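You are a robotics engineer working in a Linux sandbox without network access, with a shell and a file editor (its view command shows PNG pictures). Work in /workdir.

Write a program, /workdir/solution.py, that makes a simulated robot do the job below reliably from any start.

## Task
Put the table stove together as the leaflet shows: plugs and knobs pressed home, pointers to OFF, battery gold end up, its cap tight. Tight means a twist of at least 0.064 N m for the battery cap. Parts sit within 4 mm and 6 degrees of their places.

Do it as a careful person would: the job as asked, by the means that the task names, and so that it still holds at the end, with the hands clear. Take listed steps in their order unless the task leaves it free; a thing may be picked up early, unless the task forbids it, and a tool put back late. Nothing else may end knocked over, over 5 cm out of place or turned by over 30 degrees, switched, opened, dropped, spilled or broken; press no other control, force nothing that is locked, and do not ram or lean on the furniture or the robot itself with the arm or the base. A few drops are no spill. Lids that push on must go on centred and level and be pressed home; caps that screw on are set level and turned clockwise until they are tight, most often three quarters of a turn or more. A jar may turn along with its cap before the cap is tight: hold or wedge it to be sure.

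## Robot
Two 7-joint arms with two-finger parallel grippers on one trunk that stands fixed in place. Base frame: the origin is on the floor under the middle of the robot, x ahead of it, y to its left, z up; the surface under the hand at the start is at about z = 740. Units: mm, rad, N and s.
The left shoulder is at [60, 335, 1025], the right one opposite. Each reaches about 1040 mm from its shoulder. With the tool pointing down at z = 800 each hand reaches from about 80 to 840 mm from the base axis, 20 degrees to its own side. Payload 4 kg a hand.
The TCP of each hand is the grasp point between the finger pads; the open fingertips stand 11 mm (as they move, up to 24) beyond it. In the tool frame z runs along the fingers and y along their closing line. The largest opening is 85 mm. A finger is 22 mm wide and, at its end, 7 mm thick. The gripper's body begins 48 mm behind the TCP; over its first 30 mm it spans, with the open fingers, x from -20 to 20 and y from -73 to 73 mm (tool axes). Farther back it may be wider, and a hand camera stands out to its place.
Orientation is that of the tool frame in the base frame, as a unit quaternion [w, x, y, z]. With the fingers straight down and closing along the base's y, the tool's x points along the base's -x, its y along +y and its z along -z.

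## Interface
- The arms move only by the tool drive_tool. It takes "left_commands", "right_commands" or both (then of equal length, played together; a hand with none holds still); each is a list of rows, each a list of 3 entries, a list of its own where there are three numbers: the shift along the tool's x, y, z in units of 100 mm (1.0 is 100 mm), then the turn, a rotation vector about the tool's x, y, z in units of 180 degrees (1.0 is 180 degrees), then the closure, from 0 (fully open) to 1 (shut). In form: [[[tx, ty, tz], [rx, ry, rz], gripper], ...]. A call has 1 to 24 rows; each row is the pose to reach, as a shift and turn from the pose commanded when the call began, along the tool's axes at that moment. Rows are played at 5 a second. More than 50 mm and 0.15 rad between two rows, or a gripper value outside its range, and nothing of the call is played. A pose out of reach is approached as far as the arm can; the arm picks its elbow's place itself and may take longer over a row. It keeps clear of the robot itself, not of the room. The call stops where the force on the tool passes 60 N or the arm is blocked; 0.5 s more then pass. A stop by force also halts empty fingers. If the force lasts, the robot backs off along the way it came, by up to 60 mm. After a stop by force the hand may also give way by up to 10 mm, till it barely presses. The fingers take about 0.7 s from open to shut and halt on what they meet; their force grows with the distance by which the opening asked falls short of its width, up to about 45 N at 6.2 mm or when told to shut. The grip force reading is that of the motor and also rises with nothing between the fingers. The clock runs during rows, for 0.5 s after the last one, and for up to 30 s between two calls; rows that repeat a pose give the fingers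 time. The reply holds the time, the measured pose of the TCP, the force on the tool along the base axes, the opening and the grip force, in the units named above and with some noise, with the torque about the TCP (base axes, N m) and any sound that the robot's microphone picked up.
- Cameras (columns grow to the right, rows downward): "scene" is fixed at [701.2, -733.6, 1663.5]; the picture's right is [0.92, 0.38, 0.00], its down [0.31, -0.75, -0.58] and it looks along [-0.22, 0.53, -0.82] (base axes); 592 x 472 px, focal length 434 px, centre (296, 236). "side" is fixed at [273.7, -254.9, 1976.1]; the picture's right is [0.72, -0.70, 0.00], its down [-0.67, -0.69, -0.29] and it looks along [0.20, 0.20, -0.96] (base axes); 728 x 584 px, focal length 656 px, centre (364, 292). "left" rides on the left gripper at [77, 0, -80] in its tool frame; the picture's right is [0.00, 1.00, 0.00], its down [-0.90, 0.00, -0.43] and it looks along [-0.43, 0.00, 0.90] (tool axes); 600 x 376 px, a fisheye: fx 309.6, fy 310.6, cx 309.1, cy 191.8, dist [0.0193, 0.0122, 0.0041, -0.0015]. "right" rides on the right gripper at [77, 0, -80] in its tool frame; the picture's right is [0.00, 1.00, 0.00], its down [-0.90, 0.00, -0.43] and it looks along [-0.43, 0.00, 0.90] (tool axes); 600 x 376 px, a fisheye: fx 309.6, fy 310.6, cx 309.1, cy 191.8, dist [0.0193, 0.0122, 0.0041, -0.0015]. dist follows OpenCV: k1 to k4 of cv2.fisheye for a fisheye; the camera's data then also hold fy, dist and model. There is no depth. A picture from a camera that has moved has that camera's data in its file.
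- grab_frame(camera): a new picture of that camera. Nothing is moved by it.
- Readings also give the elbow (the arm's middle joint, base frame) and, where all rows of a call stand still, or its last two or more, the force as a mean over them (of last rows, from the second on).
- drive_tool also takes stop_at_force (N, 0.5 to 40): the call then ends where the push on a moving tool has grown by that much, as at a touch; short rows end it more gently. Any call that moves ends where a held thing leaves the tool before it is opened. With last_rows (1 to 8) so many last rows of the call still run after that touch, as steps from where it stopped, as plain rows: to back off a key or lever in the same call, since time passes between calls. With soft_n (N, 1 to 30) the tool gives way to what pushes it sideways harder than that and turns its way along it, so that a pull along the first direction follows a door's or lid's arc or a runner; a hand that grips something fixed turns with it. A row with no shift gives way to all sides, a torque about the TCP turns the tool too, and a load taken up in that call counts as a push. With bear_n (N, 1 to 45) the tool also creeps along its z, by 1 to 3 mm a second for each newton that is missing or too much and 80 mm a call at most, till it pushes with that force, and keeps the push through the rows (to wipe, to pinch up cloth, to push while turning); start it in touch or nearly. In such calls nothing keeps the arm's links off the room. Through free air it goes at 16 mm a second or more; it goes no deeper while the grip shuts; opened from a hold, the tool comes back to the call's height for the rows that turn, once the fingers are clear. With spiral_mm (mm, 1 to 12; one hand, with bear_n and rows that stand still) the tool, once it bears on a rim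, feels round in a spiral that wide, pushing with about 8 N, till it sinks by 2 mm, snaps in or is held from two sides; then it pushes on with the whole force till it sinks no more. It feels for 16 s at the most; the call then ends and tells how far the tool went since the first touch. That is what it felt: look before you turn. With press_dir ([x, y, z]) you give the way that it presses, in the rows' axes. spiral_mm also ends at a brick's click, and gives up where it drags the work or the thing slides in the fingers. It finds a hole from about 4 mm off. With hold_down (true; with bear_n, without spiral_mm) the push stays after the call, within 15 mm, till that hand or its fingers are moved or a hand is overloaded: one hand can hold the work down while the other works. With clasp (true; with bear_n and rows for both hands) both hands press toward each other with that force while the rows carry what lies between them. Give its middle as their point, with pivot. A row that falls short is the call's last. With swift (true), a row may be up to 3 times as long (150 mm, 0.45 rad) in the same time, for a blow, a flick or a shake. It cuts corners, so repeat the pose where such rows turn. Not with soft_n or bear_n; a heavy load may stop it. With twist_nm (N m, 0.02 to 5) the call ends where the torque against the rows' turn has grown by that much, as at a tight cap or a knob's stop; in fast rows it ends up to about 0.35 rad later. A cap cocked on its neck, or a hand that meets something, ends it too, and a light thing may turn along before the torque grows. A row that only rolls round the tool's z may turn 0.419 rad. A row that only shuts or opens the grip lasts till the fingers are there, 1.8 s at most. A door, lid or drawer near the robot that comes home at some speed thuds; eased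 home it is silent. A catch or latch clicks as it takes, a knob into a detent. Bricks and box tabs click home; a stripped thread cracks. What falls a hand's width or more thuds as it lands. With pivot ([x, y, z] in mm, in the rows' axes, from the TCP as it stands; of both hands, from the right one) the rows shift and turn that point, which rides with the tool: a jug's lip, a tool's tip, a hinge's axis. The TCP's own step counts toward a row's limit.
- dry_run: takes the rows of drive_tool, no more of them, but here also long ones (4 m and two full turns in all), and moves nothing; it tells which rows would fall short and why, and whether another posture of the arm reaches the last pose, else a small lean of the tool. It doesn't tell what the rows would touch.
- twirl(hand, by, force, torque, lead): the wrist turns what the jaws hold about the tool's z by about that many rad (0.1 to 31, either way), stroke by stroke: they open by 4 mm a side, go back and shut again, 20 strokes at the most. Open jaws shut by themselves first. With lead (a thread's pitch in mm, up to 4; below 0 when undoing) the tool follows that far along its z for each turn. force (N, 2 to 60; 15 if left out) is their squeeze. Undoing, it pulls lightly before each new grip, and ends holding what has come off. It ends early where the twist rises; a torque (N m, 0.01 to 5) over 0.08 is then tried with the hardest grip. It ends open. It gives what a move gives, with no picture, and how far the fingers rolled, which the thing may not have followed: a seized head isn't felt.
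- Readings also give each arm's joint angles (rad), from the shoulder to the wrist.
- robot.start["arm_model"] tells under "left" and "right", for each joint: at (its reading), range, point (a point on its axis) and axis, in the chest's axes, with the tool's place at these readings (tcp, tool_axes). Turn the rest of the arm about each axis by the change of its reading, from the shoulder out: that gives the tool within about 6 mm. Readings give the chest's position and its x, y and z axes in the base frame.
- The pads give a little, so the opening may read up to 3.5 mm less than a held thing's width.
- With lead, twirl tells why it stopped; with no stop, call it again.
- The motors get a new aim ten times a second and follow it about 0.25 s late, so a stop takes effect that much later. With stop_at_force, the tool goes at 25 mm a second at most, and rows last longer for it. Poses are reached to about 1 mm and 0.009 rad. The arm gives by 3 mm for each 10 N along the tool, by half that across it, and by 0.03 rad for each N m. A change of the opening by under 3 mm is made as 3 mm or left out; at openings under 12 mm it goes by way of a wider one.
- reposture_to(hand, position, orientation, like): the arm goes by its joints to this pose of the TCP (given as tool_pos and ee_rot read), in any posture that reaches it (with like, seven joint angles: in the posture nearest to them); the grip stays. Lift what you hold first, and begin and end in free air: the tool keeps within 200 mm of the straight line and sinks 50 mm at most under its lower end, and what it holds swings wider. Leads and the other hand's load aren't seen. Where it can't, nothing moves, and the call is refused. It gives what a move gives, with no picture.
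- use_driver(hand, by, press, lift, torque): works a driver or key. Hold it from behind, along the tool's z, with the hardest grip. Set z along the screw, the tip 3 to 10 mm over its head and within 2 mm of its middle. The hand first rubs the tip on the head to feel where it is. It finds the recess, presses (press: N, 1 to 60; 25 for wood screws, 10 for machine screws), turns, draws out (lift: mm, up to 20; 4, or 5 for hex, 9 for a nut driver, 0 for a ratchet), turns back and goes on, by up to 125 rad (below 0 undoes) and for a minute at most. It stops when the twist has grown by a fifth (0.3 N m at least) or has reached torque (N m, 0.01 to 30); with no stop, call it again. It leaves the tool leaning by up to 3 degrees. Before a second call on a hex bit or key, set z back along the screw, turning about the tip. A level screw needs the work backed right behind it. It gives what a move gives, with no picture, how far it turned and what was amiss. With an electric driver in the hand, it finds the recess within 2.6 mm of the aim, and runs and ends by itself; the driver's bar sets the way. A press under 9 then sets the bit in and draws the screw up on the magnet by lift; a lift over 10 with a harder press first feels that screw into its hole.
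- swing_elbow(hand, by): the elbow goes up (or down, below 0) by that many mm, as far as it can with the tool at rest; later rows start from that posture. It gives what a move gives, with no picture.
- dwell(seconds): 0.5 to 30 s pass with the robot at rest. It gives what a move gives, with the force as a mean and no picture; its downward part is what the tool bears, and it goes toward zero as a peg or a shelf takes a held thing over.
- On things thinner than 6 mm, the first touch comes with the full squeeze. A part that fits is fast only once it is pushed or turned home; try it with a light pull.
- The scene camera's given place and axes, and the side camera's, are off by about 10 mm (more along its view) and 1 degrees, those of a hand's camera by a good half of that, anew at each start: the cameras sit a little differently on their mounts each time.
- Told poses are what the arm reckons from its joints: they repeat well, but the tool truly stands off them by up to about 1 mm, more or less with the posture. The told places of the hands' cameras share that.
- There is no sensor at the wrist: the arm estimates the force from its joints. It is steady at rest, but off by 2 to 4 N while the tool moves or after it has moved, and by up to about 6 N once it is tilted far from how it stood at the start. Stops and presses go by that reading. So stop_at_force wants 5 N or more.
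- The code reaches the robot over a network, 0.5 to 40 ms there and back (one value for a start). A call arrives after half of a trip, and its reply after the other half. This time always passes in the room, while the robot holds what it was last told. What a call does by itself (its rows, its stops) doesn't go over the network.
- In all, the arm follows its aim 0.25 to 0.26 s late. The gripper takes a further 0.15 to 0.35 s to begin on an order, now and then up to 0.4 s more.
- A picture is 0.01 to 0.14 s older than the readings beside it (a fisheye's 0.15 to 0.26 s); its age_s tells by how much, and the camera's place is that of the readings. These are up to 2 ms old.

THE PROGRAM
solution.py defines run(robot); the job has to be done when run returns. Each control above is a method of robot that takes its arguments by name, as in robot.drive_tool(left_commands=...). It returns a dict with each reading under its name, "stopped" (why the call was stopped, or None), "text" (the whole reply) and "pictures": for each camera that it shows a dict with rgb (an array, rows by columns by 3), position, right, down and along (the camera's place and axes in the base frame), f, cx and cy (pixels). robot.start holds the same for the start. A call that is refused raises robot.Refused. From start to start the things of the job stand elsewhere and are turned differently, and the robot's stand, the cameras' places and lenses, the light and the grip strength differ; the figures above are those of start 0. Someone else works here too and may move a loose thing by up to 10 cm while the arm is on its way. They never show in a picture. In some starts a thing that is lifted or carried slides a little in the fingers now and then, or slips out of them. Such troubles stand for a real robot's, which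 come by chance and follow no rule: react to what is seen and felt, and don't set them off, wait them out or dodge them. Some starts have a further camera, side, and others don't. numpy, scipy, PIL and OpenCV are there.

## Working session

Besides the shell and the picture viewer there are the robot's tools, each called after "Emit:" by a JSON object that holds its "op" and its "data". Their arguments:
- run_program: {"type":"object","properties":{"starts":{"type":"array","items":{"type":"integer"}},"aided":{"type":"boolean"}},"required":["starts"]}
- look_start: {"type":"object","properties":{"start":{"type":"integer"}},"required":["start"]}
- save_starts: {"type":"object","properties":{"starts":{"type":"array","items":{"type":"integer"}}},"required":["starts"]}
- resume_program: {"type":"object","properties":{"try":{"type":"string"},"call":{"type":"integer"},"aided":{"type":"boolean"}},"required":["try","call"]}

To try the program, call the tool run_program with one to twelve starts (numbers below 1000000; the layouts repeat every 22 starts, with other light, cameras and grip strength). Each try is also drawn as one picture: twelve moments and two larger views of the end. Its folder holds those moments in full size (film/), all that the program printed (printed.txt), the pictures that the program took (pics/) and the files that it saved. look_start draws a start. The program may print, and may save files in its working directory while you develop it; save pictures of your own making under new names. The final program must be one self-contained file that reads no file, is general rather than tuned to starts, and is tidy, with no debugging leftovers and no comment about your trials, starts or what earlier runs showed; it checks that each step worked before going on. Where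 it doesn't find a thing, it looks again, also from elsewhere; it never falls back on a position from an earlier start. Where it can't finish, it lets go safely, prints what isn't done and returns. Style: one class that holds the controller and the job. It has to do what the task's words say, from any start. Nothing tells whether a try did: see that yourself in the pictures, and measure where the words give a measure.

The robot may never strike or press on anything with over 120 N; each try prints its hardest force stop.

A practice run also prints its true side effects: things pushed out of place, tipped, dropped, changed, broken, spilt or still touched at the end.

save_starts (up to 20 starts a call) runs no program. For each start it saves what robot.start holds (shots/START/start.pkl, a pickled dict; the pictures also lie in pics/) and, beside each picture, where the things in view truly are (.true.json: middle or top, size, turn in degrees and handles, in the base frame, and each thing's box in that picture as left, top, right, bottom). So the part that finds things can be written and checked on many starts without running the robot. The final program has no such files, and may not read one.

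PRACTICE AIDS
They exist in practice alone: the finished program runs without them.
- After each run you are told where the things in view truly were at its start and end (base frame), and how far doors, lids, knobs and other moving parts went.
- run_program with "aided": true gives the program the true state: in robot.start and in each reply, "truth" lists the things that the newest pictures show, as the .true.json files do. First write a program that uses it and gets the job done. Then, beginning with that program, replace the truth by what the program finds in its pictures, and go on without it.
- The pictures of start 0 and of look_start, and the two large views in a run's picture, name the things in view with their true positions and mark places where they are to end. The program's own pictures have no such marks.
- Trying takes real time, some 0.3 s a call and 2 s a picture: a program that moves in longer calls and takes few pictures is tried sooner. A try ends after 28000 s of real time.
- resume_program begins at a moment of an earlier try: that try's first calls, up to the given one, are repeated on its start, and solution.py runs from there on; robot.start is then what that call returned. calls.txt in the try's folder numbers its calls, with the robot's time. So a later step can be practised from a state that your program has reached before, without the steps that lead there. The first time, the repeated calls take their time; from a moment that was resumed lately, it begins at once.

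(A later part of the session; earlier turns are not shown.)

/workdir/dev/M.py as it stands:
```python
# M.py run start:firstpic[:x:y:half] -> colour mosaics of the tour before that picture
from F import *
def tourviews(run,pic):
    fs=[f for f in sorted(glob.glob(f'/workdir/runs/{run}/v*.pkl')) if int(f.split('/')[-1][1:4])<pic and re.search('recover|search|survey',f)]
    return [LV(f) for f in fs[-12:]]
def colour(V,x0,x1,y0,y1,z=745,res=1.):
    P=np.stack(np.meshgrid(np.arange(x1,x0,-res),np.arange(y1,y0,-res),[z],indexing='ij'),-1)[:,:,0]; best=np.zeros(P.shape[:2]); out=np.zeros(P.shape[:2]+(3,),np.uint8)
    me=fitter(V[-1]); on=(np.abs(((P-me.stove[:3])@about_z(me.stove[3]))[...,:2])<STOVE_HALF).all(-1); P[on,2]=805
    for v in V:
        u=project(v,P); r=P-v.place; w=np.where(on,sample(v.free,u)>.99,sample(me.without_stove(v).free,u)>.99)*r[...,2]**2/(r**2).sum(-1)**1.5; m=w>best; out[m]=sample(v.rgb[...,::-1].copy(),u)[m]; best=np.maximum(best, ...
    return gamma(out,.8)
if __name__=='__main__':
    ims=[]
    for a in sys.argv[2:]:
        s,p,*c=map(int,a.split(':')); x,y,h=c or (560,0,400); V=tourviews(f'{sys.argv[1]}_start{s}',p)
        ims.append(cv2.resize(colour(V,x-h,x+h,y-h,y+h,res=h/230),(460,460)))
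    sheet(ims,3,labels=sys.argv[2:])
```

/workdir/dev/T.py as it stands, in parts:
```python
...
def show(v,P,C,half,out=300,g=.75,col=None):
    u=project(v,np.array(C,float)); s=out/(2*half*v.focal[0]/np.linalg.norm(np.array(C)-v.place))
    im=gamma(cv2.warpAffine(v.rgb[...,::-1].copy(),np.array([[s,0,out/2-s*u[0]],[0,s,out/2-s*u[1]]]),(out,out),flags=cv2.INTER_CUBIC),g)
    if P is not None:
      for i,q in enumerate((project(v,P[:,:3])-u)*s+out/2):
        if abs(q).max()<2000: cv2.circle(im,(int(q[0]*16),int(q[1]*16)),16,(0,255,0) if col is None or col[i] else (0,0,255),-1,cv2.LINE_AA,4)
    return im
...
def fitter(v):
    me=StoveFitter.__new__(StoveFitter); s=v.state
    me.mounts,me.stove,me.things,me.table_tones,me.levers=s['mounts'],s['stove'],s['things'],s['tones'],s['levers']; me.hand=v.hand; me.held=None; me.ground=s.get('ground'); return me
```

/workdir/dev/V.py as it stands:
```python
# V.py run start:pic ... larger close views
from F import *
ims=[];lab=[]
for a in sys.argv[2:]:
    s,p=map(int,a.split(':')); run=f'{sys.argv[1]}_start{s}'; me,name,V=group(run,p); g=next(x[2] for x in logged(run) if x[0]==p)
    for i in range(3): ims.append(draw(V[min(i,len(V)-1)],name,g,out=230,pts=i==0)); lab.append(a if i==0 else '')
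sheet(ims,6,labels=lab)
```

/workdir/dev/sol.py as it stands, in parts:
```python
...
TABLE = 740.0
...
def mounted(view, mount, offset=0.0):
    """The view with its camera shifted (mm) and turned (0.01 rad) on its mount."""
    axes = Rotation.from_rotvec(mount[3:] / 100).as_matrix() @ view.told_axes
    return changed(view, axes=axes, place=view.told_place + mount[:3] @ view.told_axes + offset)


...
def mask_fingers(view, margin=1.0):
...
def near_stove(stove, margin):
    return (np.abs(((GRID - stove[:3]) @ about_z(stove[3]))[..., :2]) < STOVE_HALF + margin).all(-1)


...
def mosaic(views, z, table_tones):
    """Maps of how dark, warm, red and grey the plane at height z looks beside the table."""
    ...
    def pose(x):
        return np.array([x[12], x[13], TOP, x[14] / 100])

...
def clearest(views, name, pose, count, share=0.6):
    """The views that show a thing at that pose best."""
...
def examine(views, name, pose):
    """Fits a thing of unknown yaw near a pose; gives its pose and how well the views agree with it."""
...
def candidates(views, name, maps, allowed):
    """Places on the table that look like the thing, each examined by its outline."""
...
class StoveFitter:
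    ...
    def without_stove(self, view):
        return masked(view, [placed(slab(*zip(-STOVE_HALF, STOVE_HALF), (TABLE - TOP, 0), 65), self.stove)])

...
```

Emit:
{"op": "run_program", "data": {"starts": [0,1,2,3,4,5,6,7], "aided": true}}

```text
start 0: the program ran to its end; ended at 395 s after 182 calls; force stops 0; side effects: none; picture: runs/031_start0/film.png
truly, at the start (base frame, mm): table stove middle [496.0, 60.0, 789.0], turned -90.0 degrees; burner throat middle [694.0, 85.0, 754.0], turned 167.0 degrees; drip tray middle [355.0, 509.0, 746.0], turned -14.0 degrees; big burner head middle [733.0, 400.0, 751.0], turned -159.0 degrees; big burner cap middle [715.0, 248.0, 746.0], turned -19.0 degrees; round pan rest middle [553.0, 423.0, 772.0], turned -87.0 degrees; chrome knob ring middle [251.0, 77.0, 743.0], turned -102.0 degrees; burner throat middle [683.0, -137.0, 754.0], turned -136.0 degrees; drip tray middle [360.0, -325.0, 746.0], turned 96.0 degrees; small burner head middle [694.0, -49.0, 751.0], turned -35.0 degrees; small burner cap middle [742.0, -255.0, 746.0], turned -8.0 degrees; round pan rest middle [602.0, -426.0, 772.0], turned 149.0 degrees; chrome knob ring middle [286.0, -91.0, 743.0], turned 96.0 degrees; simmer cap middle [685.0, 144.0, 749.0], turned -131.0 degrees; ignition battery middle [323.0, 205.0, 765.0], turned -131.0 degrees; spark plug middle [317.0, 86.0, 770.0], turned -89.0 degrees
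truly, at the end (base frame, mm): table stove middle [496.0, 60.0, 789.0], turned -90.0 degrees; burner throat middle [526.0, 192.0, 816.0], turned -163.0 degrees; drip tray middle [355.0, 509.0, 746.0], turned -14.0 degrees; big burner head middle [733.0, 400.0, 751.0], turned -159.0 degrees; big burner cap middle [715.0, 248.0, 746.0], turned -19.0 degrees; round pan rest middle [553.0, 423.0, 772.0], turned -87.0 degrees; chrome knob ring middle [251.0, 77.0, 743.0], turned -102.0 degrees; burner throat middle [526.0, -48.0, 816.0], turned -121.0 degrees; drip tray middle [360.0, -325.0, 746.0], turned 96.0 degrees; small burner head middle [694.0, -49.0, 751.0], turned -35.0 degrees; small burner cap middle [742.0, -255.0, 746.0], turned -8.0 degrees; round pan rest middle [602.0, -426.0, 772.0], turned 149.0 degrees; chrome knob ring middle [286.0, -91.0, 743.0], turned 96.0 degrees; simmer cap middle [685.0, 144.0, 749.0], turned -131.0 degrees; ignition battery middle [323.0, 205.0, 765.0], turned -131.0 degrees; spark plug middle [569.0, -47.0, 809.0], turned -161.0 degrees
Mishap: dropped spark plug.
Stopped, since lost spark plug. Not done: spark plug, drip tray, drip tray, big head, small head, big cap, small cap, simmer cap, pan rest, pan rest, chrome ring, chrome ring, knob, knob, battery, battery cap.

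start 1: the program ran to its end; ended at 1013 s after 484 calls; force stops 0; side effects: none; picture: runs/031_start1/film.png
truly, at the start (base frame, mm): table stove middle [545.0, 18.0, 789.0], turned -90.0 degrees; burner throat middle [777.0, 310.0, 754.0], turned -175.0 degrees; drip tray middle [376.0, 559.0, 746.0], turned 169.0 degrees; big burner head middle [746.0, 185.0, 751.0], turned 88.0 degrees; big burner cap middle [773.0, 14.0, 746.0], turned 126.0 degrees; round pan rest middle [671.0, 470.0, 772.0], turned 101.0 degrees; chrome knob ring middle [495.0, 400.0, 743.0], turned -131.0 degrees; burner throat middle [788.0, -91.0, 754.0], turned -88.0 degrees; drip tray middle [470.0, -363.0, 746.0], turned -11.0 degrees; small burner head middle [810.0, -170.0, 751.0], turned -94.0 degrees; small burner cap middle [735.0, -224.0, 746.0], turned 10.0 degrees; round pan rest middle [740.0, -431.0, 772.0], turned 31.0 degrees; chrome knob ring middle [366.0, -118.0, 743.0], turned 119.0 degrees; simmer cap middle [743.0, 92.0, 749.0], turned -94.0 degrees; ignition battery middle [388.0, 202.0, 765.0], turned -87.0 degrees; spark plug middle [330.0, 148.0, 770.0], turned -92.0 degrees
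truly, at the end (base frame, mm): table stove middle [545.0, 18.0, 789.0], turned -90.0 degrees; burner throat middle [577.0, 150.0, 816.0], turned 170.0 degrees; drip tray middle [576.0, 149.0, 808.0], turned 104.0 degrees; big burner head middle [576.0, 151.0, 831.0], turned 87.0 degrees; big burner cap middle [551.0, 91.0, 821.0], turned 144.0 degrees; round pan rest middle [671.0, 470.0, 772.0], turned 101.0 degrees; chrome knob ring middle [495.0, 400.0, 743.0], turned -131.0 degrees; burner throat middle [575.0, -89.0, 816.0], turned -73.0 degrees; drip tray middle [575.0, -91.0, 808.0], turned 19.0 degrees; small burner head middle [574.0, -90.0, 831.0], turned -97.0 degrees; small burner cap middle [735.0, -224.0, 746.0], turned 10.0 degrees; round pan rest middle [740.0, -431.0, 772.0], turned 31.0 degrees; chrome knob ring middle [366.0, -118.0, 743.0], turned 119.0 degrees; simmer cap middle [743.0, 92.0, 749.0], turned -94.0 degrees; ignition battery middle [388.0, 202.0, 765.0], turned -87.0 degrees; spark plug middle [617.0, -90.0, 809.0], turned -155.0 degrees
Mishap: dropped spark plug.
Mishap: dropped small head.
Mishap: the right hand was stopped: stopped in row 5 (right hand): the held thing left the tool; the commanded pose is now the measured one.
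Mishap: dropped big cap.
Stopped, since lost big cap. Not done: big cap, small cap, simmer cap, pan rest, pan rest, chrome ring, chrome ring, knob, knob, battery, battery cap.

start 2: the program ran to its end; ended at 636 s after 239 calls; force stops 0; side effects: none; picture: runs/031_start2/film.png
truly, at the start (base frame, mm): table stove middle [540.0, 87.0, 789.0], turned -90.0 degrees; burner throat middle [833.0, -163.0, 754.0], turned 154.0 degrees; drip tray middle [375.0, 527.0, 746.0], turned -97.0 degrees; big burner head middle [734.0, 282.0, 751.0], turned -92.0 degrees; big burner cap middle [817.0, 390.0, 746.0], turned 93.0 degrees; round pan rest middle [597.0, 479.0, 772.0], turned 73.0 degrees; chrome knob ring middle [370.0, 241.0, 743.0], turned -88.0 degrees; burner throat middle [765.0, -182.0, 754.0], turned 102.0 degrees; drip tray middle [392.0, -326.0, 746.0], turned 113.0 degrees; small burner head middle [794.0, -46.0, 751.0], turned -127.0 degrees; small burner cap middle [774.0, -265.0, 746.0], turned 123.0 degrees; round pan rest middle [595.0, -306.0, 772.0], turned -91.0 degrees; chrome knob ring middle [316.0, -16.0, 743.0], turned -101.0 degrees; simmer cap middle [734.0, 114.0, 749.0], turned 18.0 degrees; ignition battery middle [350.0, -187.0, 765.0], turned 25.0 degrees; spark plug middle [338.0, 134.0, 770.0], turned -83.0 degrees
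truly, at the end (base frame, mm): table stove middle [540.0, 87.0, 789.0], turned -90.0 degrees; burner throat middle [570.0, 220.0, 816.0], turned -127.0 degrees; drip tray middle [375.0, 527.0, 746.0], turned -97.0 degrees; big burner head middle [734.0, 282.0, 751.0], turned -92.0 degrees; big burner cap middle [817.0, 390.0, 746.0], turned 93.0 degrees; round pan rest middle [597.0, 479.0, 772.0], turned 73.0 degrees; chrome knob ring middle [370.0, 241.0, 743.0], turned -88.0 degrees; burner throat middle [765.0, -182.0, 754.0], turned 102.0 degrees; drip tray middle [392.0, -326.0, 746.0], turned 113.0 degrees; small burner head middle [794.0, -46.0, 751.0], turned -127.0 degrees; small burner cap middle [774.0, -265.0, 746.0], turned 123.0 degrees; round pan rest middle [595.0, -306.0, 772.0], turned -91.0 degrees; chrome knob ring middle [316.0, -16.0, 743.0], turned -101.0 degrees; simmer cap middle [734.0, 114.0, 749.0], turned 18.0 degrees; ignition battery middle [350.0, -187.0, 765.0], turned 25.0 degrees; spark plug middle [338.0, 134.0, 770.0], turned -83.0 degrees
Mishap: dropped throat.
Stopped, since no throat was found. Not done: throat, spark plug, spark plug, drip tray, drip tray, big head, small head, big cap, small cap, simmer cap, pan rest, pan rest, chrome ring, chrome ring, knob, knob, battery, battery cap.

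start 3: the program ran to its end; ended at 1711 s after 804 calls; force stops 0; side effects: none; picture: runs/031_start3/film.png
truly, at the start (base frame, mm): table stove middle [556.0, 102.0, 789.0], turned -90.0 degrees; burner throat middle [732.0, -123.0, 754.0], turned -127.0 degrees; drip tray middle [400.0, 480.0, 746.0], turned 75.0 degrees; big burner head middle [756.0, 246.0, 751.0], turned -10.0 degrees; big burner cap middle [876.0, 398.0, 746.0], turned 48.0 degrees; round pan rest middle [606.0, 564.0, 772.0], turned 98.0 degrees; chrome knob ring middle [350.0, 197.0, 743.0], turned -67.0 degrees; burner throat middle [738.0, 113.0, 754.0], turned 43.0 degrees; drip tray middle [400.0, -376.0, 746.0], turned -91.0 degrees; small burner head middle [837.0, -172.0, 751.0], turned 69.0 degrees; small burner cap middle [404.0, -194.0, 746.0], turned -110.0 degrees; round pan rest middle [607.0, -298.0, 772.0], turned -79.0 degrees; chrome knob ring middle [320.0, -240.0, 743.0], turned 2.0 degrees; simmer cap middle [831.0, 235.0, 749.0], turned 116.0 degrees; ignition battery middle [296.0, 58.0, 765.0], turned 7.0 degrees; spark plug middle [366.0, 112.0, 770.0], turned -103.0 degrees
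truly, at the end (base frame, mm): table stove middle [556.0, 102.0, 789.0], turned -90.0 degrees; burner throat middle [586.0, -6.0, 816.0], turned -76.0 degrees; drip tray middle [586.0, 235.0, 808.0], turned 48.0 degrees; big burner head middle [587.0, 233.0, 831.0], turned -25.0 degrees; big burner cap middle [586.0, 234.0, 843.0], turned 54.0 degrees; round pan rest middle [587.0, 234.0, 834.0], turned 0.0 degrees; chrome knob ring middle [504.0, 157.0, 805.0], turned -73.0 degrees; burner throat middle [587.0, 234.0, 816.0], turned 83.0 degrees; drip tray middle [585.0, -8.0, 808.0], turned -36.0 degrees; small burner head middle [587.0, -6.0, 831.0], turned 85.0 degrees; small burner cap middle [587.0, -6.0, 843.0], turned 7.0 degrees; round pan rest middle [586.0, -7.0, 834.0], turned 0.0 degrees; chrome knob ring middle [458.0, 70.0, 805.0], turned 31.0 degrees; simmer cap middle [586.0, 234.0, 850.0], turned 123.0 degrees; ignition battery middle [296.0, 58.0, 765.0], turned 7.0 degrees; spark plug middle [628.0, -6.0, 809.0], turned -145.0 degrees
Mishap: dropped throat.
Mishap: dropped spark plug.
Mishap: the drip tray slipped out of the fingers.
Mishap: dropped big cap.
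Mishap: dropped small cap.
Mishap: dropped simmer cap.
Mishap: dropped chrome ring.
Stopped, since lost chrome ring. Not done: chrome ring, knob, knob, battery, battery cap.

start 4: the program ran to its end; ended at 694 s after 348 calls; force stops 0; side effects: none; picture: runs/031_start4/film.png
truly, at the start (base frame, mm): table stove middle [505.0, 42.0, 789.0], turned -90.0 degrees; burner throat middle [686.0, 84.0, 754.0], turned -173.0 degrees; drip tray middle [349.0, 502.0, 746.0], turned 56.0 degrees; big burner head middle [695.0, 172.0, 751.0], turned -80.0 degrees; big burner cap middle [690.0, 295.0, 746.0], turned -88.0 degrees; round pan rest middle [642.0, 489.0, 772.0], turned 30.0 degrees; chrome knob ring middle [263.0, 201.0, 743.0], turned 38.0 degrees; burner throat middle [765.0, 41.0, 754.0], turned 80.0 degrees; drip tray middle [364.0, -323.0, 746.0], turned -61.0 degrees; small burner head middle [758.0, -134.0, 751.0], turned 176.0 degrees; small burner cap middle [739.0, -234.0, 746.0], turned -17.0 degrees; round pan rest middle [619.0, -378.0, 772.0], turned -9.0 degrees; chrome knob ring middle [284.0, -104.0, 743.0], turned 54.0 degrees; simmer cap middle [784.0, 143.0, 749.0], turned -54.0 degrees; ignition battery middle [327.0, -164.0, 765.0], turned 63.0 degrees; spark plug middle [298.0, 111.0, 770.0], turned -89.0 degrees
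truly, at the end (base frame, mm): table stove middle [505.0, 42.0, 789.0], turned -90.0 degrees; burner throat middle [536.0, 175.0, 816.0], turned 174.0 degrees; drip tray middle [534.0, 175.0, 808.0], turned 14.0 degrees; big burner head middle [537.0, 174.0, 831.0], turned -105.0 degrees; big burner cap middle [482.0, 210.0, 821.0], turned -107.0 degrees; round pan rest middle [642.0, 489.0, 772.0], turned 30.0 degrees; chrome knob ring middle [263.0, 201.0, 743.0], turned 38.0 degrees; burner throat middle [535.0, -65.0, 816.0], turned 50.0 degrees; drip tray middle [534.0, -67.0, 808.0], turned -42.0 degrees; small burner head middle [535.0, -65.0, 831.0], turned 176.0 degrees; small burner cap middle [739.0, -234.0, 746.0], turned -17.0 degrees; round pan rest middle [619.0, -378.0, 772.0], turned -9.0 degrees; chrome knob ring middle [284.0, -104.0, 743.0], turned 54.0 degrees; simmer cap middle [784.0, 143.0, 749.0], turned -54.0 degrees; ignition battery middle [327.0, -164.0, 765.0], turned 63.0 degrees; spark plug middle [577.0, -66.0, 809.0], turned -41.0 degrees
Mishap: dropped big head.
Mishap: dropped big cap.
Stopped, since lost big cap. Not done: big cap, small cap, simmer cap, pan rest, pan rest, chrome ring, chrome ring, knob, knob, battery, battery cap.

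start 5: the program ran to its end; ended at 1784 s after 847 calls; force stops 0; side effects: none; picture: runs/031_start5/film.png
truly, at the start (base frame, mm): table stove middle [480.0, 30.0, 789.0], turned -90.0 degrees; burner throat middle [714.0, 56.0, 754.0], turned 15.0 degrees; drip tray middle [342.0, 458.0, 746.0], turned -108.0 degrees; big burner head middle [680.0, 179.0, 751.0], turned -99.0 degrees; big burner cap middle [695.0, 312.0, 746.0], turned -69.0 degrees; round pan rest middle [605.0, 491.0, 772.0], turned -76.0 degrees; chrome knob ring middle [286.0, 168.0, 743.0], turned -88.0 degrees; burner throat middle [776.0, -187.0, 754.0], turned -160.0 degrees; drip tray middle [277.0, -324.0, 746.0], turned 177.0 degrees; small burner head middle [684.0, -151.0, 751.0], turned 126.0 degrees; small burner cap middle [671.0, -313.0, 746.0], turned -18.0 degrees; round pan rest middle [520.0, -368.0, 772.0], turned -99.0 degrees; chrome knob ring middle [296.0, -102.0, 743.0], turned 113.0 degrees; simmer cap middle [772.0, 333.0, 749.0], turned -70.0 degrees; ignition battery middle [268.0, 338.0, 765.0], turned 81.0 degrees; spark plug middle [296.0, 85.0, 770.0], turned -89.0 degrees
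truly, at the end (base frame, mm): table stove middle [480.0, 30.0, 789.0], turned -90.0 degrees; burner throat middle [510.0, 163.0, 816.0], turned 28.0 degrees; drip tray middle [509.0, 162.0, 808.0], turned -167.0 degrees; big burner head middle [511.0, 163.0, 831.0], turned -71.0 degrees; big burner cap middle [511.0, 163.0, 843.0], turned -121.0 degrees; round pan rest middle [511.0, 164.0, 834.0], turned -180.0 degrees; chrome knob ring middle [382.0, 87.0, 805.0], turned -88.0 degrees; burner throat middle [511.0, -77.0, 816.0], turned -145.0 degrees; drip tray middle [509.0, -76.0, 808.0], turned 163.0 degrees; small burner head middle [512.0, -77.0, 831.0], turned 140.0 degrees; small burner cap middle [511.0, -77.0, 843.0], turned 112.0 degrees; round pan rest middle [511.0, -77.0, 834.0], turned -90.0 degrees; chrome knob ring middle [382.0, -3.0, 805.0], turned 144.0 degrees; simmer cap middle [510.0, 164.0, 850.0], turned -12.0 degrees; ignition battery middle [386.0, -138.0, 809.0], turned 122.0 degrees; spark plug middle [553.0, -77.0, 809.0], turned -158.0 degrees
Mishap: dropped big head.
Mishap: dropped big cap.
Mishap: dropped small cap.
Mishap: dropped simmer cap.
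Mishap: dropped knob.
The stove is put together.

start 6: the program ran to its end; ended at 1870 s after 864 calls; force stops 0; side effects: none; picture: runs/031_start6/film.png
truly, at the start (base frame, mm): table stove middle [540.0, 38.0, 789.0], turned -90.0 degrees; burner throat middle [742.0, 60.0, 754.0], turned -112.0 degrees; drip tray middle [408.0, 409.0, 746.0], turned -94.0 degrees; big burner head middle [776.0, 187.0, 751.0], turned 113.0 degrees; big burner cap middle [768.0, 312.0, 746.0], turned 107.0 degrees; round pan rest middle [686.0, 530.0, 772.0], turned 47.0 degrees; chrome knob ring middle [621.0, 339.0, 743.0], turned -14.0 degrees; burner throat middle [706.0, -93.0, 754.0], turned 86.0 degrees; drip tray middle [450.0, -330.0, 746.0], turned 60.0 degrees; small burner head middle [782.0, -162.0, 751.0], turned -118.0 degrees; small burner cap middle [836.0, -253.0, 746.0], turned 134.0 degrees; round pan rest middle [661.0, -435.0, 772.0], turned 180.0 degrees; chrome knob ring middle [365.0, -179.0, 743.0], turned 175.0 degrees; simmer cap middle [779.0, -38.0, 749.0], turned -108.0 degrees; ignition battery middle [344.0, 217.0, 765.0], turned 65.0 degrees; spark plug middle [341.0, 139.0, 770.0], turned -105.0 degrees
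truly, at the end (base frame, mm): table stove middle [540.0, 38.0, 789.0], turned -90.0 degrees; burner throat middle [571.0, 170.0, 816.0], turned -111.0 degrees; drip tray middle [571.0, 170.0, 808.0], turned -125.0 degrees; big burner head middle [571.0, 171.0, 831.0], turned 122.0 degrees; big burner cap middle [571.0, 171.0, 843.0], turned 42.0 degrees; round pan rest middle [571.0, 170.0, 834.0], turned -180.0 degrees; chrome knob ring middle [442.0, 96.0, 805.0], turned 16.0 degrees; burner throat middle [571.0, -70.0, 816.0], turned 82.0 degrees; drip tray middle [571.0, -71.0, 808.0], turned 79.0 degrees; small burner head middle [571.0, -70.0, 831.0], turned -136.0 degrees; small burner cap middle [571.0, -71.0, 843.0], turned 164.0 degrees; round pan rest middle [571.0, -70.0, 834.0], turned -90.0 degrees; chrome knob ring middle [442.0, 5.0, 805.0], turned -124.0 degrees; simmer cap middle [571.0, 172.0, 850.0], turned -162.0 degrees; ignition battery middle [445.0, -130.0, 809.0], turned 16.0 degrees; spark plug middle [613.0, -70.0, 809.0], turned -146.0 degrees
Mishap: dropped throat.
Mishap: dropped big head.
Mishap: dropped small head.
Mishap: dropped big cap.
Mishap: dropped simmer cap.
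Mishap: dropped pan rest.
The stove is put together.

start 7: the program ran to its end; ended at 524 s after 231 calls; force stops 0; side effects: none; picture: runs/031_start7/film.png
truly, at the start (base frame, mm): table stove middle [540.0, -12.0, 789.0], turned -90.0 degrees; burner throat middle [834.0, -21.0, 754.0], turned 24.0 degrees; drip tray middle [388.0, 436.0, 746.0], turned -178.0 degrees; big burner head middle [747.0, 128.0, 751.0], turned -89.0 degrees; big burner cap middle [740.0, 244.0, 746.0], turned -9.0 degrees; round pan rest middle [612.0, 424.0, 772.0], turned 14.0 degrees; chrome knob ring middle [357.0, 286.0, 743.0], turned -98.0 degrees; burner throat middle [737.0, -45.0, 754.0], turned 153.0 degrees; drip tray middle [386.0, -485.0, 746.0], turned -117.0 degrees; small burner head middle [728.0, -227.0, 751.0], turned -93.0 degrees; small burner cap middle [732.0, 33.0, 746.0], turned 79.0 degrees; round pan rest middle [777.0, -419.0, 772.0], turned -124.0 degrees; chrome knob ring middle [436.0, -321.0, 743.0], turned -117.0 degrees; simmer cap middle [804.0, -255.0, 749.0], turned 179.0 degrees; ignition battery middle [515.0, 288.0, 765.0], turned -148.0 degrees; spark plug middle [333.0, 65.0, 770.0], turned -66.0 degrees
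truly, at the end (base frame, mm): table stove middle [540.0, -12.0, 789.0], turned -90.0 degrees; burner throat middle [571.0, 120.0, 816.0], turned 54.0 degrees; drip tray middle [388.0, 436.0, 746.0], turned -178.0 degrees; big burner head middle [747.0, 128.0, 751.0], turned -89.0 degrees; big burner cap middle [740.0, 244.0, 746.0], turned -9.0 degrees; round pan rest middle [612.0, 424.0, 772.0], turned 14.0 degrees; chrome knob ring middle [357.0, 286.0, 743.0], turned -98.0 degrees; burner throat middle [571.0, -120.0, 816.0], turned 146.0 degrees; drip tray middle [386.0, -485.0, 746.0], turned -117.0 degrees; small burner head middle [728.0, -227.0, 751.0], turned -93.0 degrees; small burner cap middle [732.0, 33.0, 746.0], turned 79.0 degrees; round pan rest middle [777.0, -419.0, 772.0], turned -124.0 degrees; chrome knob ring middle [436.0, -321.0, 743.0], turned -117.0 degrees; simmer cap middle [804.0, -255.0, 749.0], turned 179.0 degrees; ignition battery middle [515.0, 288.0, 765.0], turned -148.0 degrees; spark plug middle [535.0, 49.0, 806.0], turned 5.0 degrees
Mishap: dropped spark plug.
Stopped, since lost spark plug. Not done: spark plug, drip tray, drip tray, big head, small head, big cap, small cap, simmer cap, pan rest, pan rest, chrome ring, chrome ring, knob, knob, battery, battery cap.
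```

```bash
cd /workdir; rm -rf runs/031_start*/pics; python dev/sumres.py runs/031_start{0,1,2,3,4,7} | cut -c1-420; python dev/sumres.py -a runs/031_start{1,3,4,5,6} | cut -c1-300
```

```text
_start0 SPARK PLUG @197 T39 | p42(525,207,826)t84 s.56 | p45(411,120,806)t90 s.60 | p48(521,-47,821)t90 s.54 | p51(286,65,784)t144 s.36 L c6.5 p0 | p54(408,111,806)t90 s.37 !!@382.6'lost spark plug')
_start1 BIG CAP @854 T121 | p124(202,-256,774)t90 s.28 | p127(369,100,771)t73 s.41 | p130(539,149,811)t0 s.35 | p133(596,118,808)t11 s.34 | p136(603,176,811)t0 s.34 | p139(634,276,774)t90 s.21 !!@1005.0'lost big cap')
_start2 THROAT @91 T27 | p30(567,178,802)t0 s.80 L c-2.8 p0.00 | p33(387,694,740)t0 s1.38
_start3 CHROME RING @1522 T221 | p224(698,804,763)t90 s.36 | p227(613,206,830)t90 s.37 | p230(655,804,763)t90 s.37 | p233(516,257,826)t90 s.46 | p236(586,69,831)t115 s.35 | p239(651,252,828)t90 s.46 !!@1698.4'lost chrome ring')
_start4 BIG CAP @524 T80 | p83(484,208,814)t24 s.50 | p86(336,85,774)t90 s.34 | p89(512,308,769)t63 s.21 | p93(339,82,769)t76 s.47 | p96(644,141,774)t90 s.19 !!@686.6'lost big cap')
_start7 SPARK PLUG @140 T35 | p38(575,-103,821)t90 s.62 | p41(703,51,744)t90 s.39 | p44(891,-245,812)t180 s.38 | p47(416,-229,802)t90 s.49 | p50(670,-92,789)t86 s.37 | p53(567,102,806)t90 s.53 R c11.2 p0 | p56(554,-115,821)t90 s.71 R c10.9 p0 | p59(563,-114,840)t131 s.60 R c7.2 p2.36 H <thud> | p62(455,-645,744)t90 s-0.01
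_start1 SPARK PLUG @195 T39 | p42(492,179,806)t90 s.87 L c2.2 p1.57 H | p45(509,-523,740)t0 s.74
   SMALL HEAD @545 T76 | p79(522,-102,803)t0 s1.15 R c-1.1 p0.00 | p82(551,-330,740)t0 s1.03 !!@705.5'the right hand was stopped: stopped in row 5 (right ha T99 | p102(622,-359,740)t0 s1.04
   BIG CAP @854 T121...... !!@1005.0'lost big cap')
_start3 THROAT @125 T33 | p36(536,-30,802)t0 s.91 R c-2.8 p0.00 | p39(518,-505,740)t0 s1.37
   SPARK PLUG @369 T62 | p65(557,235,800)t0 s1.09 L c-1.7 p0.00 | p68(353,722,740)t0 s.70
   DRIP TRAY @616
   BIG CAP @713 T104 | p107(496,244,803)t11 s.63..... L c-2.3 p-0.26 | p125(387,694,740)t0 s.84
   SMALL CAP @978 T144 | p147(569,-53,803)t0 s.62..... R c2.9 p-0.26 | p165(518,-504,740)t0 s.90
   SIMMER CAP @1233 T184 | p187(535,250,803)t0 s1.06 L c-0.2 p0.00 | p190(389,693,740)t0 s1.16
   CHROME RING @1522 T221...... !!@1698.4'lost chrome ring')
_start4 BIG HEAD @301 T51 | p54(479,170,805)t14 s1.06 L c1.4 p0.26 | p57(454,625,740)t0 s1.14
   BIG CAP @524 T80..... !!@686.6'lost big cap')
_start5 BIG HEAD @310 T51 | p54(461,186,803)t0 s1.09 L c-1.0 p0.00 | p57(454,625,740)t0 s1.15
   BIG CAP @533 T80 | p83(452,186,816)t27 s.56..... L c-2.1 p-0.52 | p101(453,625,740)t0 s.90
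   SMALL CAP @776 T120 | p123(484,-89,823)t65 s.66..... L c1.2 p0.79 | p141(450,623,740)t0 s.85
   SIMMER CAP @1028 T160 | p163(467,134,821)t180 s1.11 R c7.8 p-2.88 H | p166(452,624,740)t0 s1.18
   KNOB @1412 T208 | p211(530,34,802)t0 s.84 R c-1.9 p0.00 | p214(550,-331,740)t0 s1.02
_start6 THROAT @122 T31 | p34(535,-106,802)t0 s.92 R c-2.8 p0.00 | p37(486,-572,740)t0 s1.46
   BIG HEAD @484 T72 | p75(516,183,803)t0 s1.08 L c-1.0 p0.00 | p78(452,625,740)t0 s1.14
   SMALL HEAD @676 T97 | p100(526,-88,803)t0 s1.01 R c-1.1 p0.00 | p103(494,-549,740)t0 s.99
   BIG CAP @868 T122 | p125(479,184,805)t14 s.68 L c-2.4 p-0.26 | p128(451,624,740)t0 s.87
   SIMMER CAP @1083 T151 | p154(513,146,806)t43 s.89 L c1.0 p0.79 | p157(457,622,740)t0 s1.15
   PAN REST @1271 T176 | p179(547,192,803)t0 s.58.... L c-1.4 p0 | p193(506,521,740)t0 s.80
```

```bash
cd /workdir; awk '$1>200' runs/031_start2/log.txt | grep -v "   \. \| pic " | cut -c1-190 | head -24; cd dev; python V.py 031 4:83 1:130 3:107 5:83 6:179 7:53
```

```text
 [0. 1. 0.]
 [0. 0. 1.]] [567.   177.88 816.  ] [567.   177.88 802.     0.  ] True 0.80}
 218.0 < stand_up throat [388. 694. 754.]
 218.0 > look_closely throat
 226.9   = make_out {throat [387.34 694.25 740.  ] [[1. 0. 0.] [0. 1. 0.] [0. 0. 1.]] [387.34 694.25 754.  ] [387.34 694.25 740.     0.  ] True 1.38}
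 226.9 < look_closely throat {throat [387.34 694.25 740.  ] [[1. 0. 0.]
 [0. 1. 0.]
 [0. 0. 1.]] [387.34 694.25 754.  ] [387.34 694.25 740.     0.  ] True 1.38}
 226.9 < recover throat False
 226.9 > approach throat
 237.7   fit approach-throat [387.1 694.2 740.    0. ] d [-0.24 -0.05  0.    0.  ] score 0.93
 242.6   fit approach-throat [387.38 694.34 740.     0.  ] d [0.27 0.14 0.   0.  ] score 0.95
 242.6 < approach throat ({throat [387.1 694.2 740.    0. ] False  1.00} {left (0 0.00) [ 0.    0.   32.79] 0.79 6.02 0.01 38})
 242.6 > take throat
 247.4 > seat throat
 247.4 > aim throat
 251.9   fit aim-throat [569.83 219.93 802.    -0.  ] d [-0.33  0.25  0.    0.  ] score 0.88
 251.9 > held_offset 
 251.9   fit held_offset- [527.01 230.65 855.83  -0.  ] d [-0.17 -0.03  0.    0.  ] score 0.77
 251.9   fit held_offset- [527.23 230.56 856.09  -0.  ] d [ 0.22 -0.09  0.26  0.  ] score 0.78
 251.9 < held_offset  [ 0.   -0.    0.01  0.  ]
 251.9 < aim throat ([569.83 219.93 834.79] [6.02 0.   0.  ])
 259.9 > is_seen throat
 262.0   fit is_seen-throat [570.36 219.86 802.    -0.  ] d [ 0.53 -0.07  0.    0.  ] score 0.61
```

View /workdir/tmp/a.png

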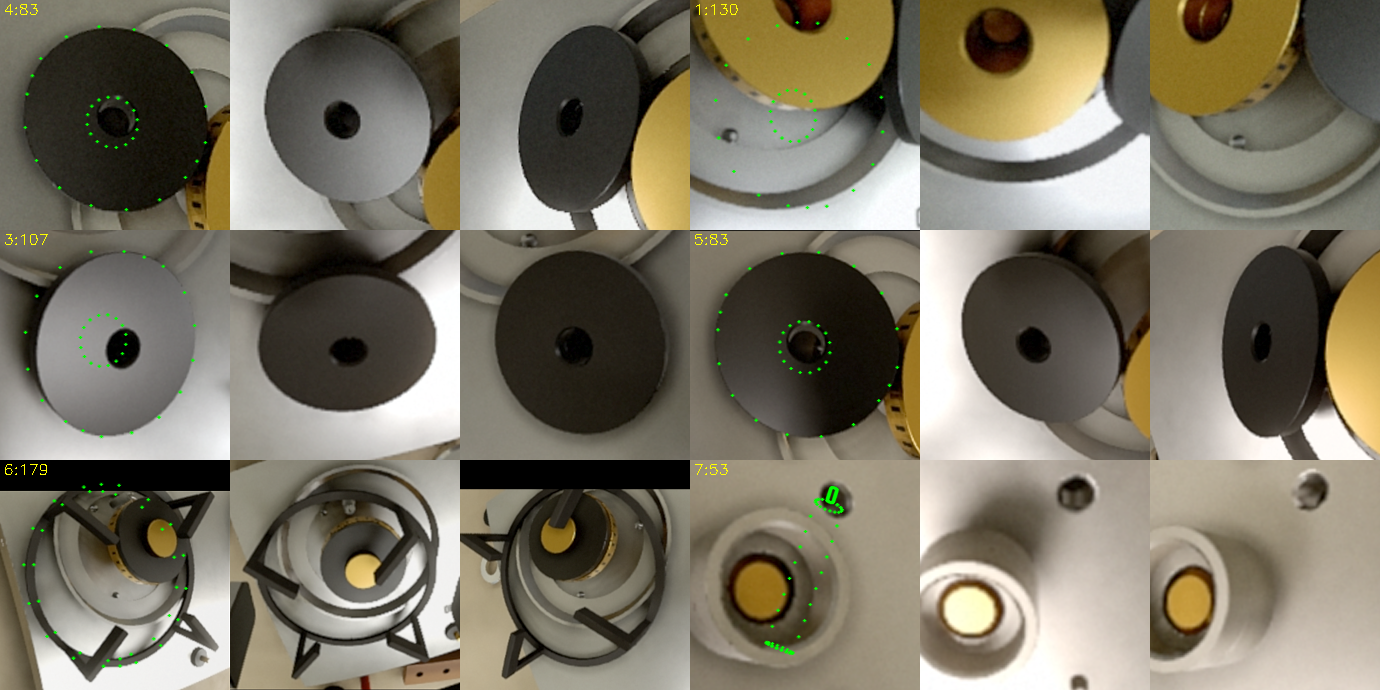

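```bash
cd /workdir; grep "found \|> search\|likely\|fit approach\|make_out" runs/031_start2/log.txt | sed 's/\[\[.*\]\]//' | cut -c1-130; grep -m1 "found " runs/031_start2/log.txt | grep -o "('throat[^)]*)"; for f in runs/02[2-9]*/log.txt runs/03*/log.txt; do grep -m1 "found " $f | cut -c10-24; done | sort | uniq -c
```

```text
  59.2   found 17 of 18 [('block', [343.2, 93.3, 740.0, 0.1], 0.97), ('drip tray', [375.1, 526.1, 740.0, 0.0], 0.92), ('chrome rin
  73.2   fit approach-throat [ 833.02 -163.42  740.      0.  ] d [ 0.46 -0.12  0.    0.  ] score 0.77
  78.5   fit approach-throat [ 832.97 -163.43  740.      0.  ] d [-0.05 -0.02  0.    0.  ] score 0.82
 144.4   found 0 of 1 []
 144.4   = likely_places ([566.66 177.7  814.05] [666.86 798.85 762.83] [344.27  81.54 777.48] [372.52 229.42 765.44] [727.77 250.
 183.3   = make_out {throat [567.   177.88 802.  ]  [567.   177.88 816.  ] [567.   177.88 802.     0.  ] True 0.80}
 226.9   = make_out {throat [387.34 694.25 740.  ]  [387.34 694.25 754.  ] [387.34 694.25 740.     0.  ] True 1.38}
 237.7   fit approach-throat [387.1 694.2 740.    0. ] d [-0.24 -0.05  0.    0.  ] score 0.93
 242.6   fit approach-throat [387.38 694.34 740.     0.  ] d [0.27 0.14 0.   0.  ] score 0.95
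 262.0 > search throat
 310.9   found 0 of 1 []
 310.9   = likely_places ([371.18 229.09 770.09] [525.41 802.65 762.68] [186.52 158.95 762.23] [ 774.62 -244.84  772.12] [565.19 7
 350.3   = make_out {throat [378.99 260.66 766.  ]  [369.61 250.27 766.  ] [378.99 260.66 766.    -2.36] False 0.23}
 374.8   = make_out {throat [545.89 797.57 759.  ]  [546.14 811.57 759.  ] [545.89 797.57 759.     1.25] False 0.44}
 398.5   = make_out {throat [163.61 162.77 759.  ]  [177.6  163.39 759.  ] [163.61 162.77 759.     0.02] False 0.20}
 418.6   = make_out {throat [ 772.21 -237.85  788.39]  [ 770.48 -246.56  777.57] [ 772.21 -237.85  788.39    1.37] False 0.17}
 444.0   = make_out {throat [571.73 796.99 759.  ]  [571.25 810.99 759.  ] [571.73 796.99 759.     0.79] False 0.13}
 458.1   = make_out {throat [821.71 797.57 759.  ]  [819.84 811.45 759.  ] [821.71 797.57 759.     1.57] False 0.24}
 515.2   found 16 of 16 [('block', [342.7, 93.7, 740.0, 0.1], 0.98), ('drip tray', [375.3, 526.4, 740.0, 0.0], 0.9), ('simmer cap'
 515.2   = likely_places ([ 767.47 -258.18  777.27] [999.4  799.22 765.49] [874.01 -46.45 786.6 ] [873.33  61.34 787.17] [345.54 8
 561.7   = make_out {throat [ 771.04 -235.5   772.  ]  [ 770.28 -249.48  772.  ] [ 771.04 -235.5   772.     -1.82] False 0.18}
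 579.1   = make_out {throat [879.1  -13.06 817.51]  [891.25 -20.02 817.51] [879.1  -13.06 817.51  -2.68] False 0.32}
 595.9   = make_out {throat [872.17  59.07 803.  ]  [886.17  58.94 803.  ] [872.17  59.07 803.     3.13] False 0.29}
 620.1   = make_out {throat [349.37 797.58 759.  ]  [349.91 811.57 759.  ] [349.37 797.58 759.     1.25] False 0.36}
('throat', [832.6, -163.3, 740.0, 0.0], 0.78)
      1 found 17 of 18 
     72 found 18 of 18 
```

```bash
cd /workdir/dev; cat > q.py <<'E'
from M import *
v=G('031_start2','approach-throat')[0]; me=fitter(v); me.table=v.state['table']
F=[me.without_stove(mask_fingers(mounted(v,me.mounts[v.hand]))) for v in G('031_start2','survey-')]
maps=mosaic(F,TABLE+27,me.table_tones); allowed=me.table&~near_stove(me.stove,5)
for c in candidates(F,'throat',maps,allowed): print(c.pose,round(c.score,2))
print(examine(F,'throat',np.array([765,-182,740,0.])))
print([(t.name,t.pose[:2].round(),round(t.score,2)) for t in me.things if not t.mounted and t.pose[1]<0])
ims=[show(v,None,[765,-182,768],70,300) for v in clearest(F,'throat',np.array([765,-182,740,0.]),3)]
g=(np.dstack([maps['grey'],maps['grey']*allowed,maps['grey']*allowed])*255).astype(np.uint8)[::-1,::-1]
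cv2.imwrite('../tmp/a.png',np.vstack([cv2.copyMakeBorder(np.hstack(ims),0,0,0,900-300*len(ims),0),cv2.resize(g,(900,476))]))
E
python q.py
```

```text
[ 764.74 -181.94  740.      0.  ] 0.86
[ 832.55 -163.3   740.      0.  ] 0.78
[370.96 231.74 740.     0.  ] 0.34
[323.21 -25.11 740.     0.  ] 0.3
[1041.41  782.61  740.      0.  ] 0.12
[549.81 789.12 740.     0.  ] 0.15
[188.92 661.3  740.     0.  ] 0.0
[ 937.59 -604.8   740.      0.  ] 0.09
[198. 780. 740.   0.] 0.0
(array([ 764.74, -181.93,  740.  ,    0.  ]), np.float64(0.8623884030265506))
[('pan rest', array([ 595., -306.]), np.float64(0.82)), ('small head', array([794., -46.]), np.float64(0.91)), ('small cap', array([ 774., -266.]), np.float64(0.91)), ('knob', array([ 350., -117.]), np.float64(0.9)), ('battery cap', array([ 766., -186.]), np.float64(0.89)), ('chrome ring', array([316., -17.]), np.float64(0.87)), ('drip tray', array([ 391., -327.]), np.float64(0.76)), ('battery', array([ 349., -187.]), np.float64(0.83)), ('throat', array([ 833., -163.]), np.float64(0.78))]
```

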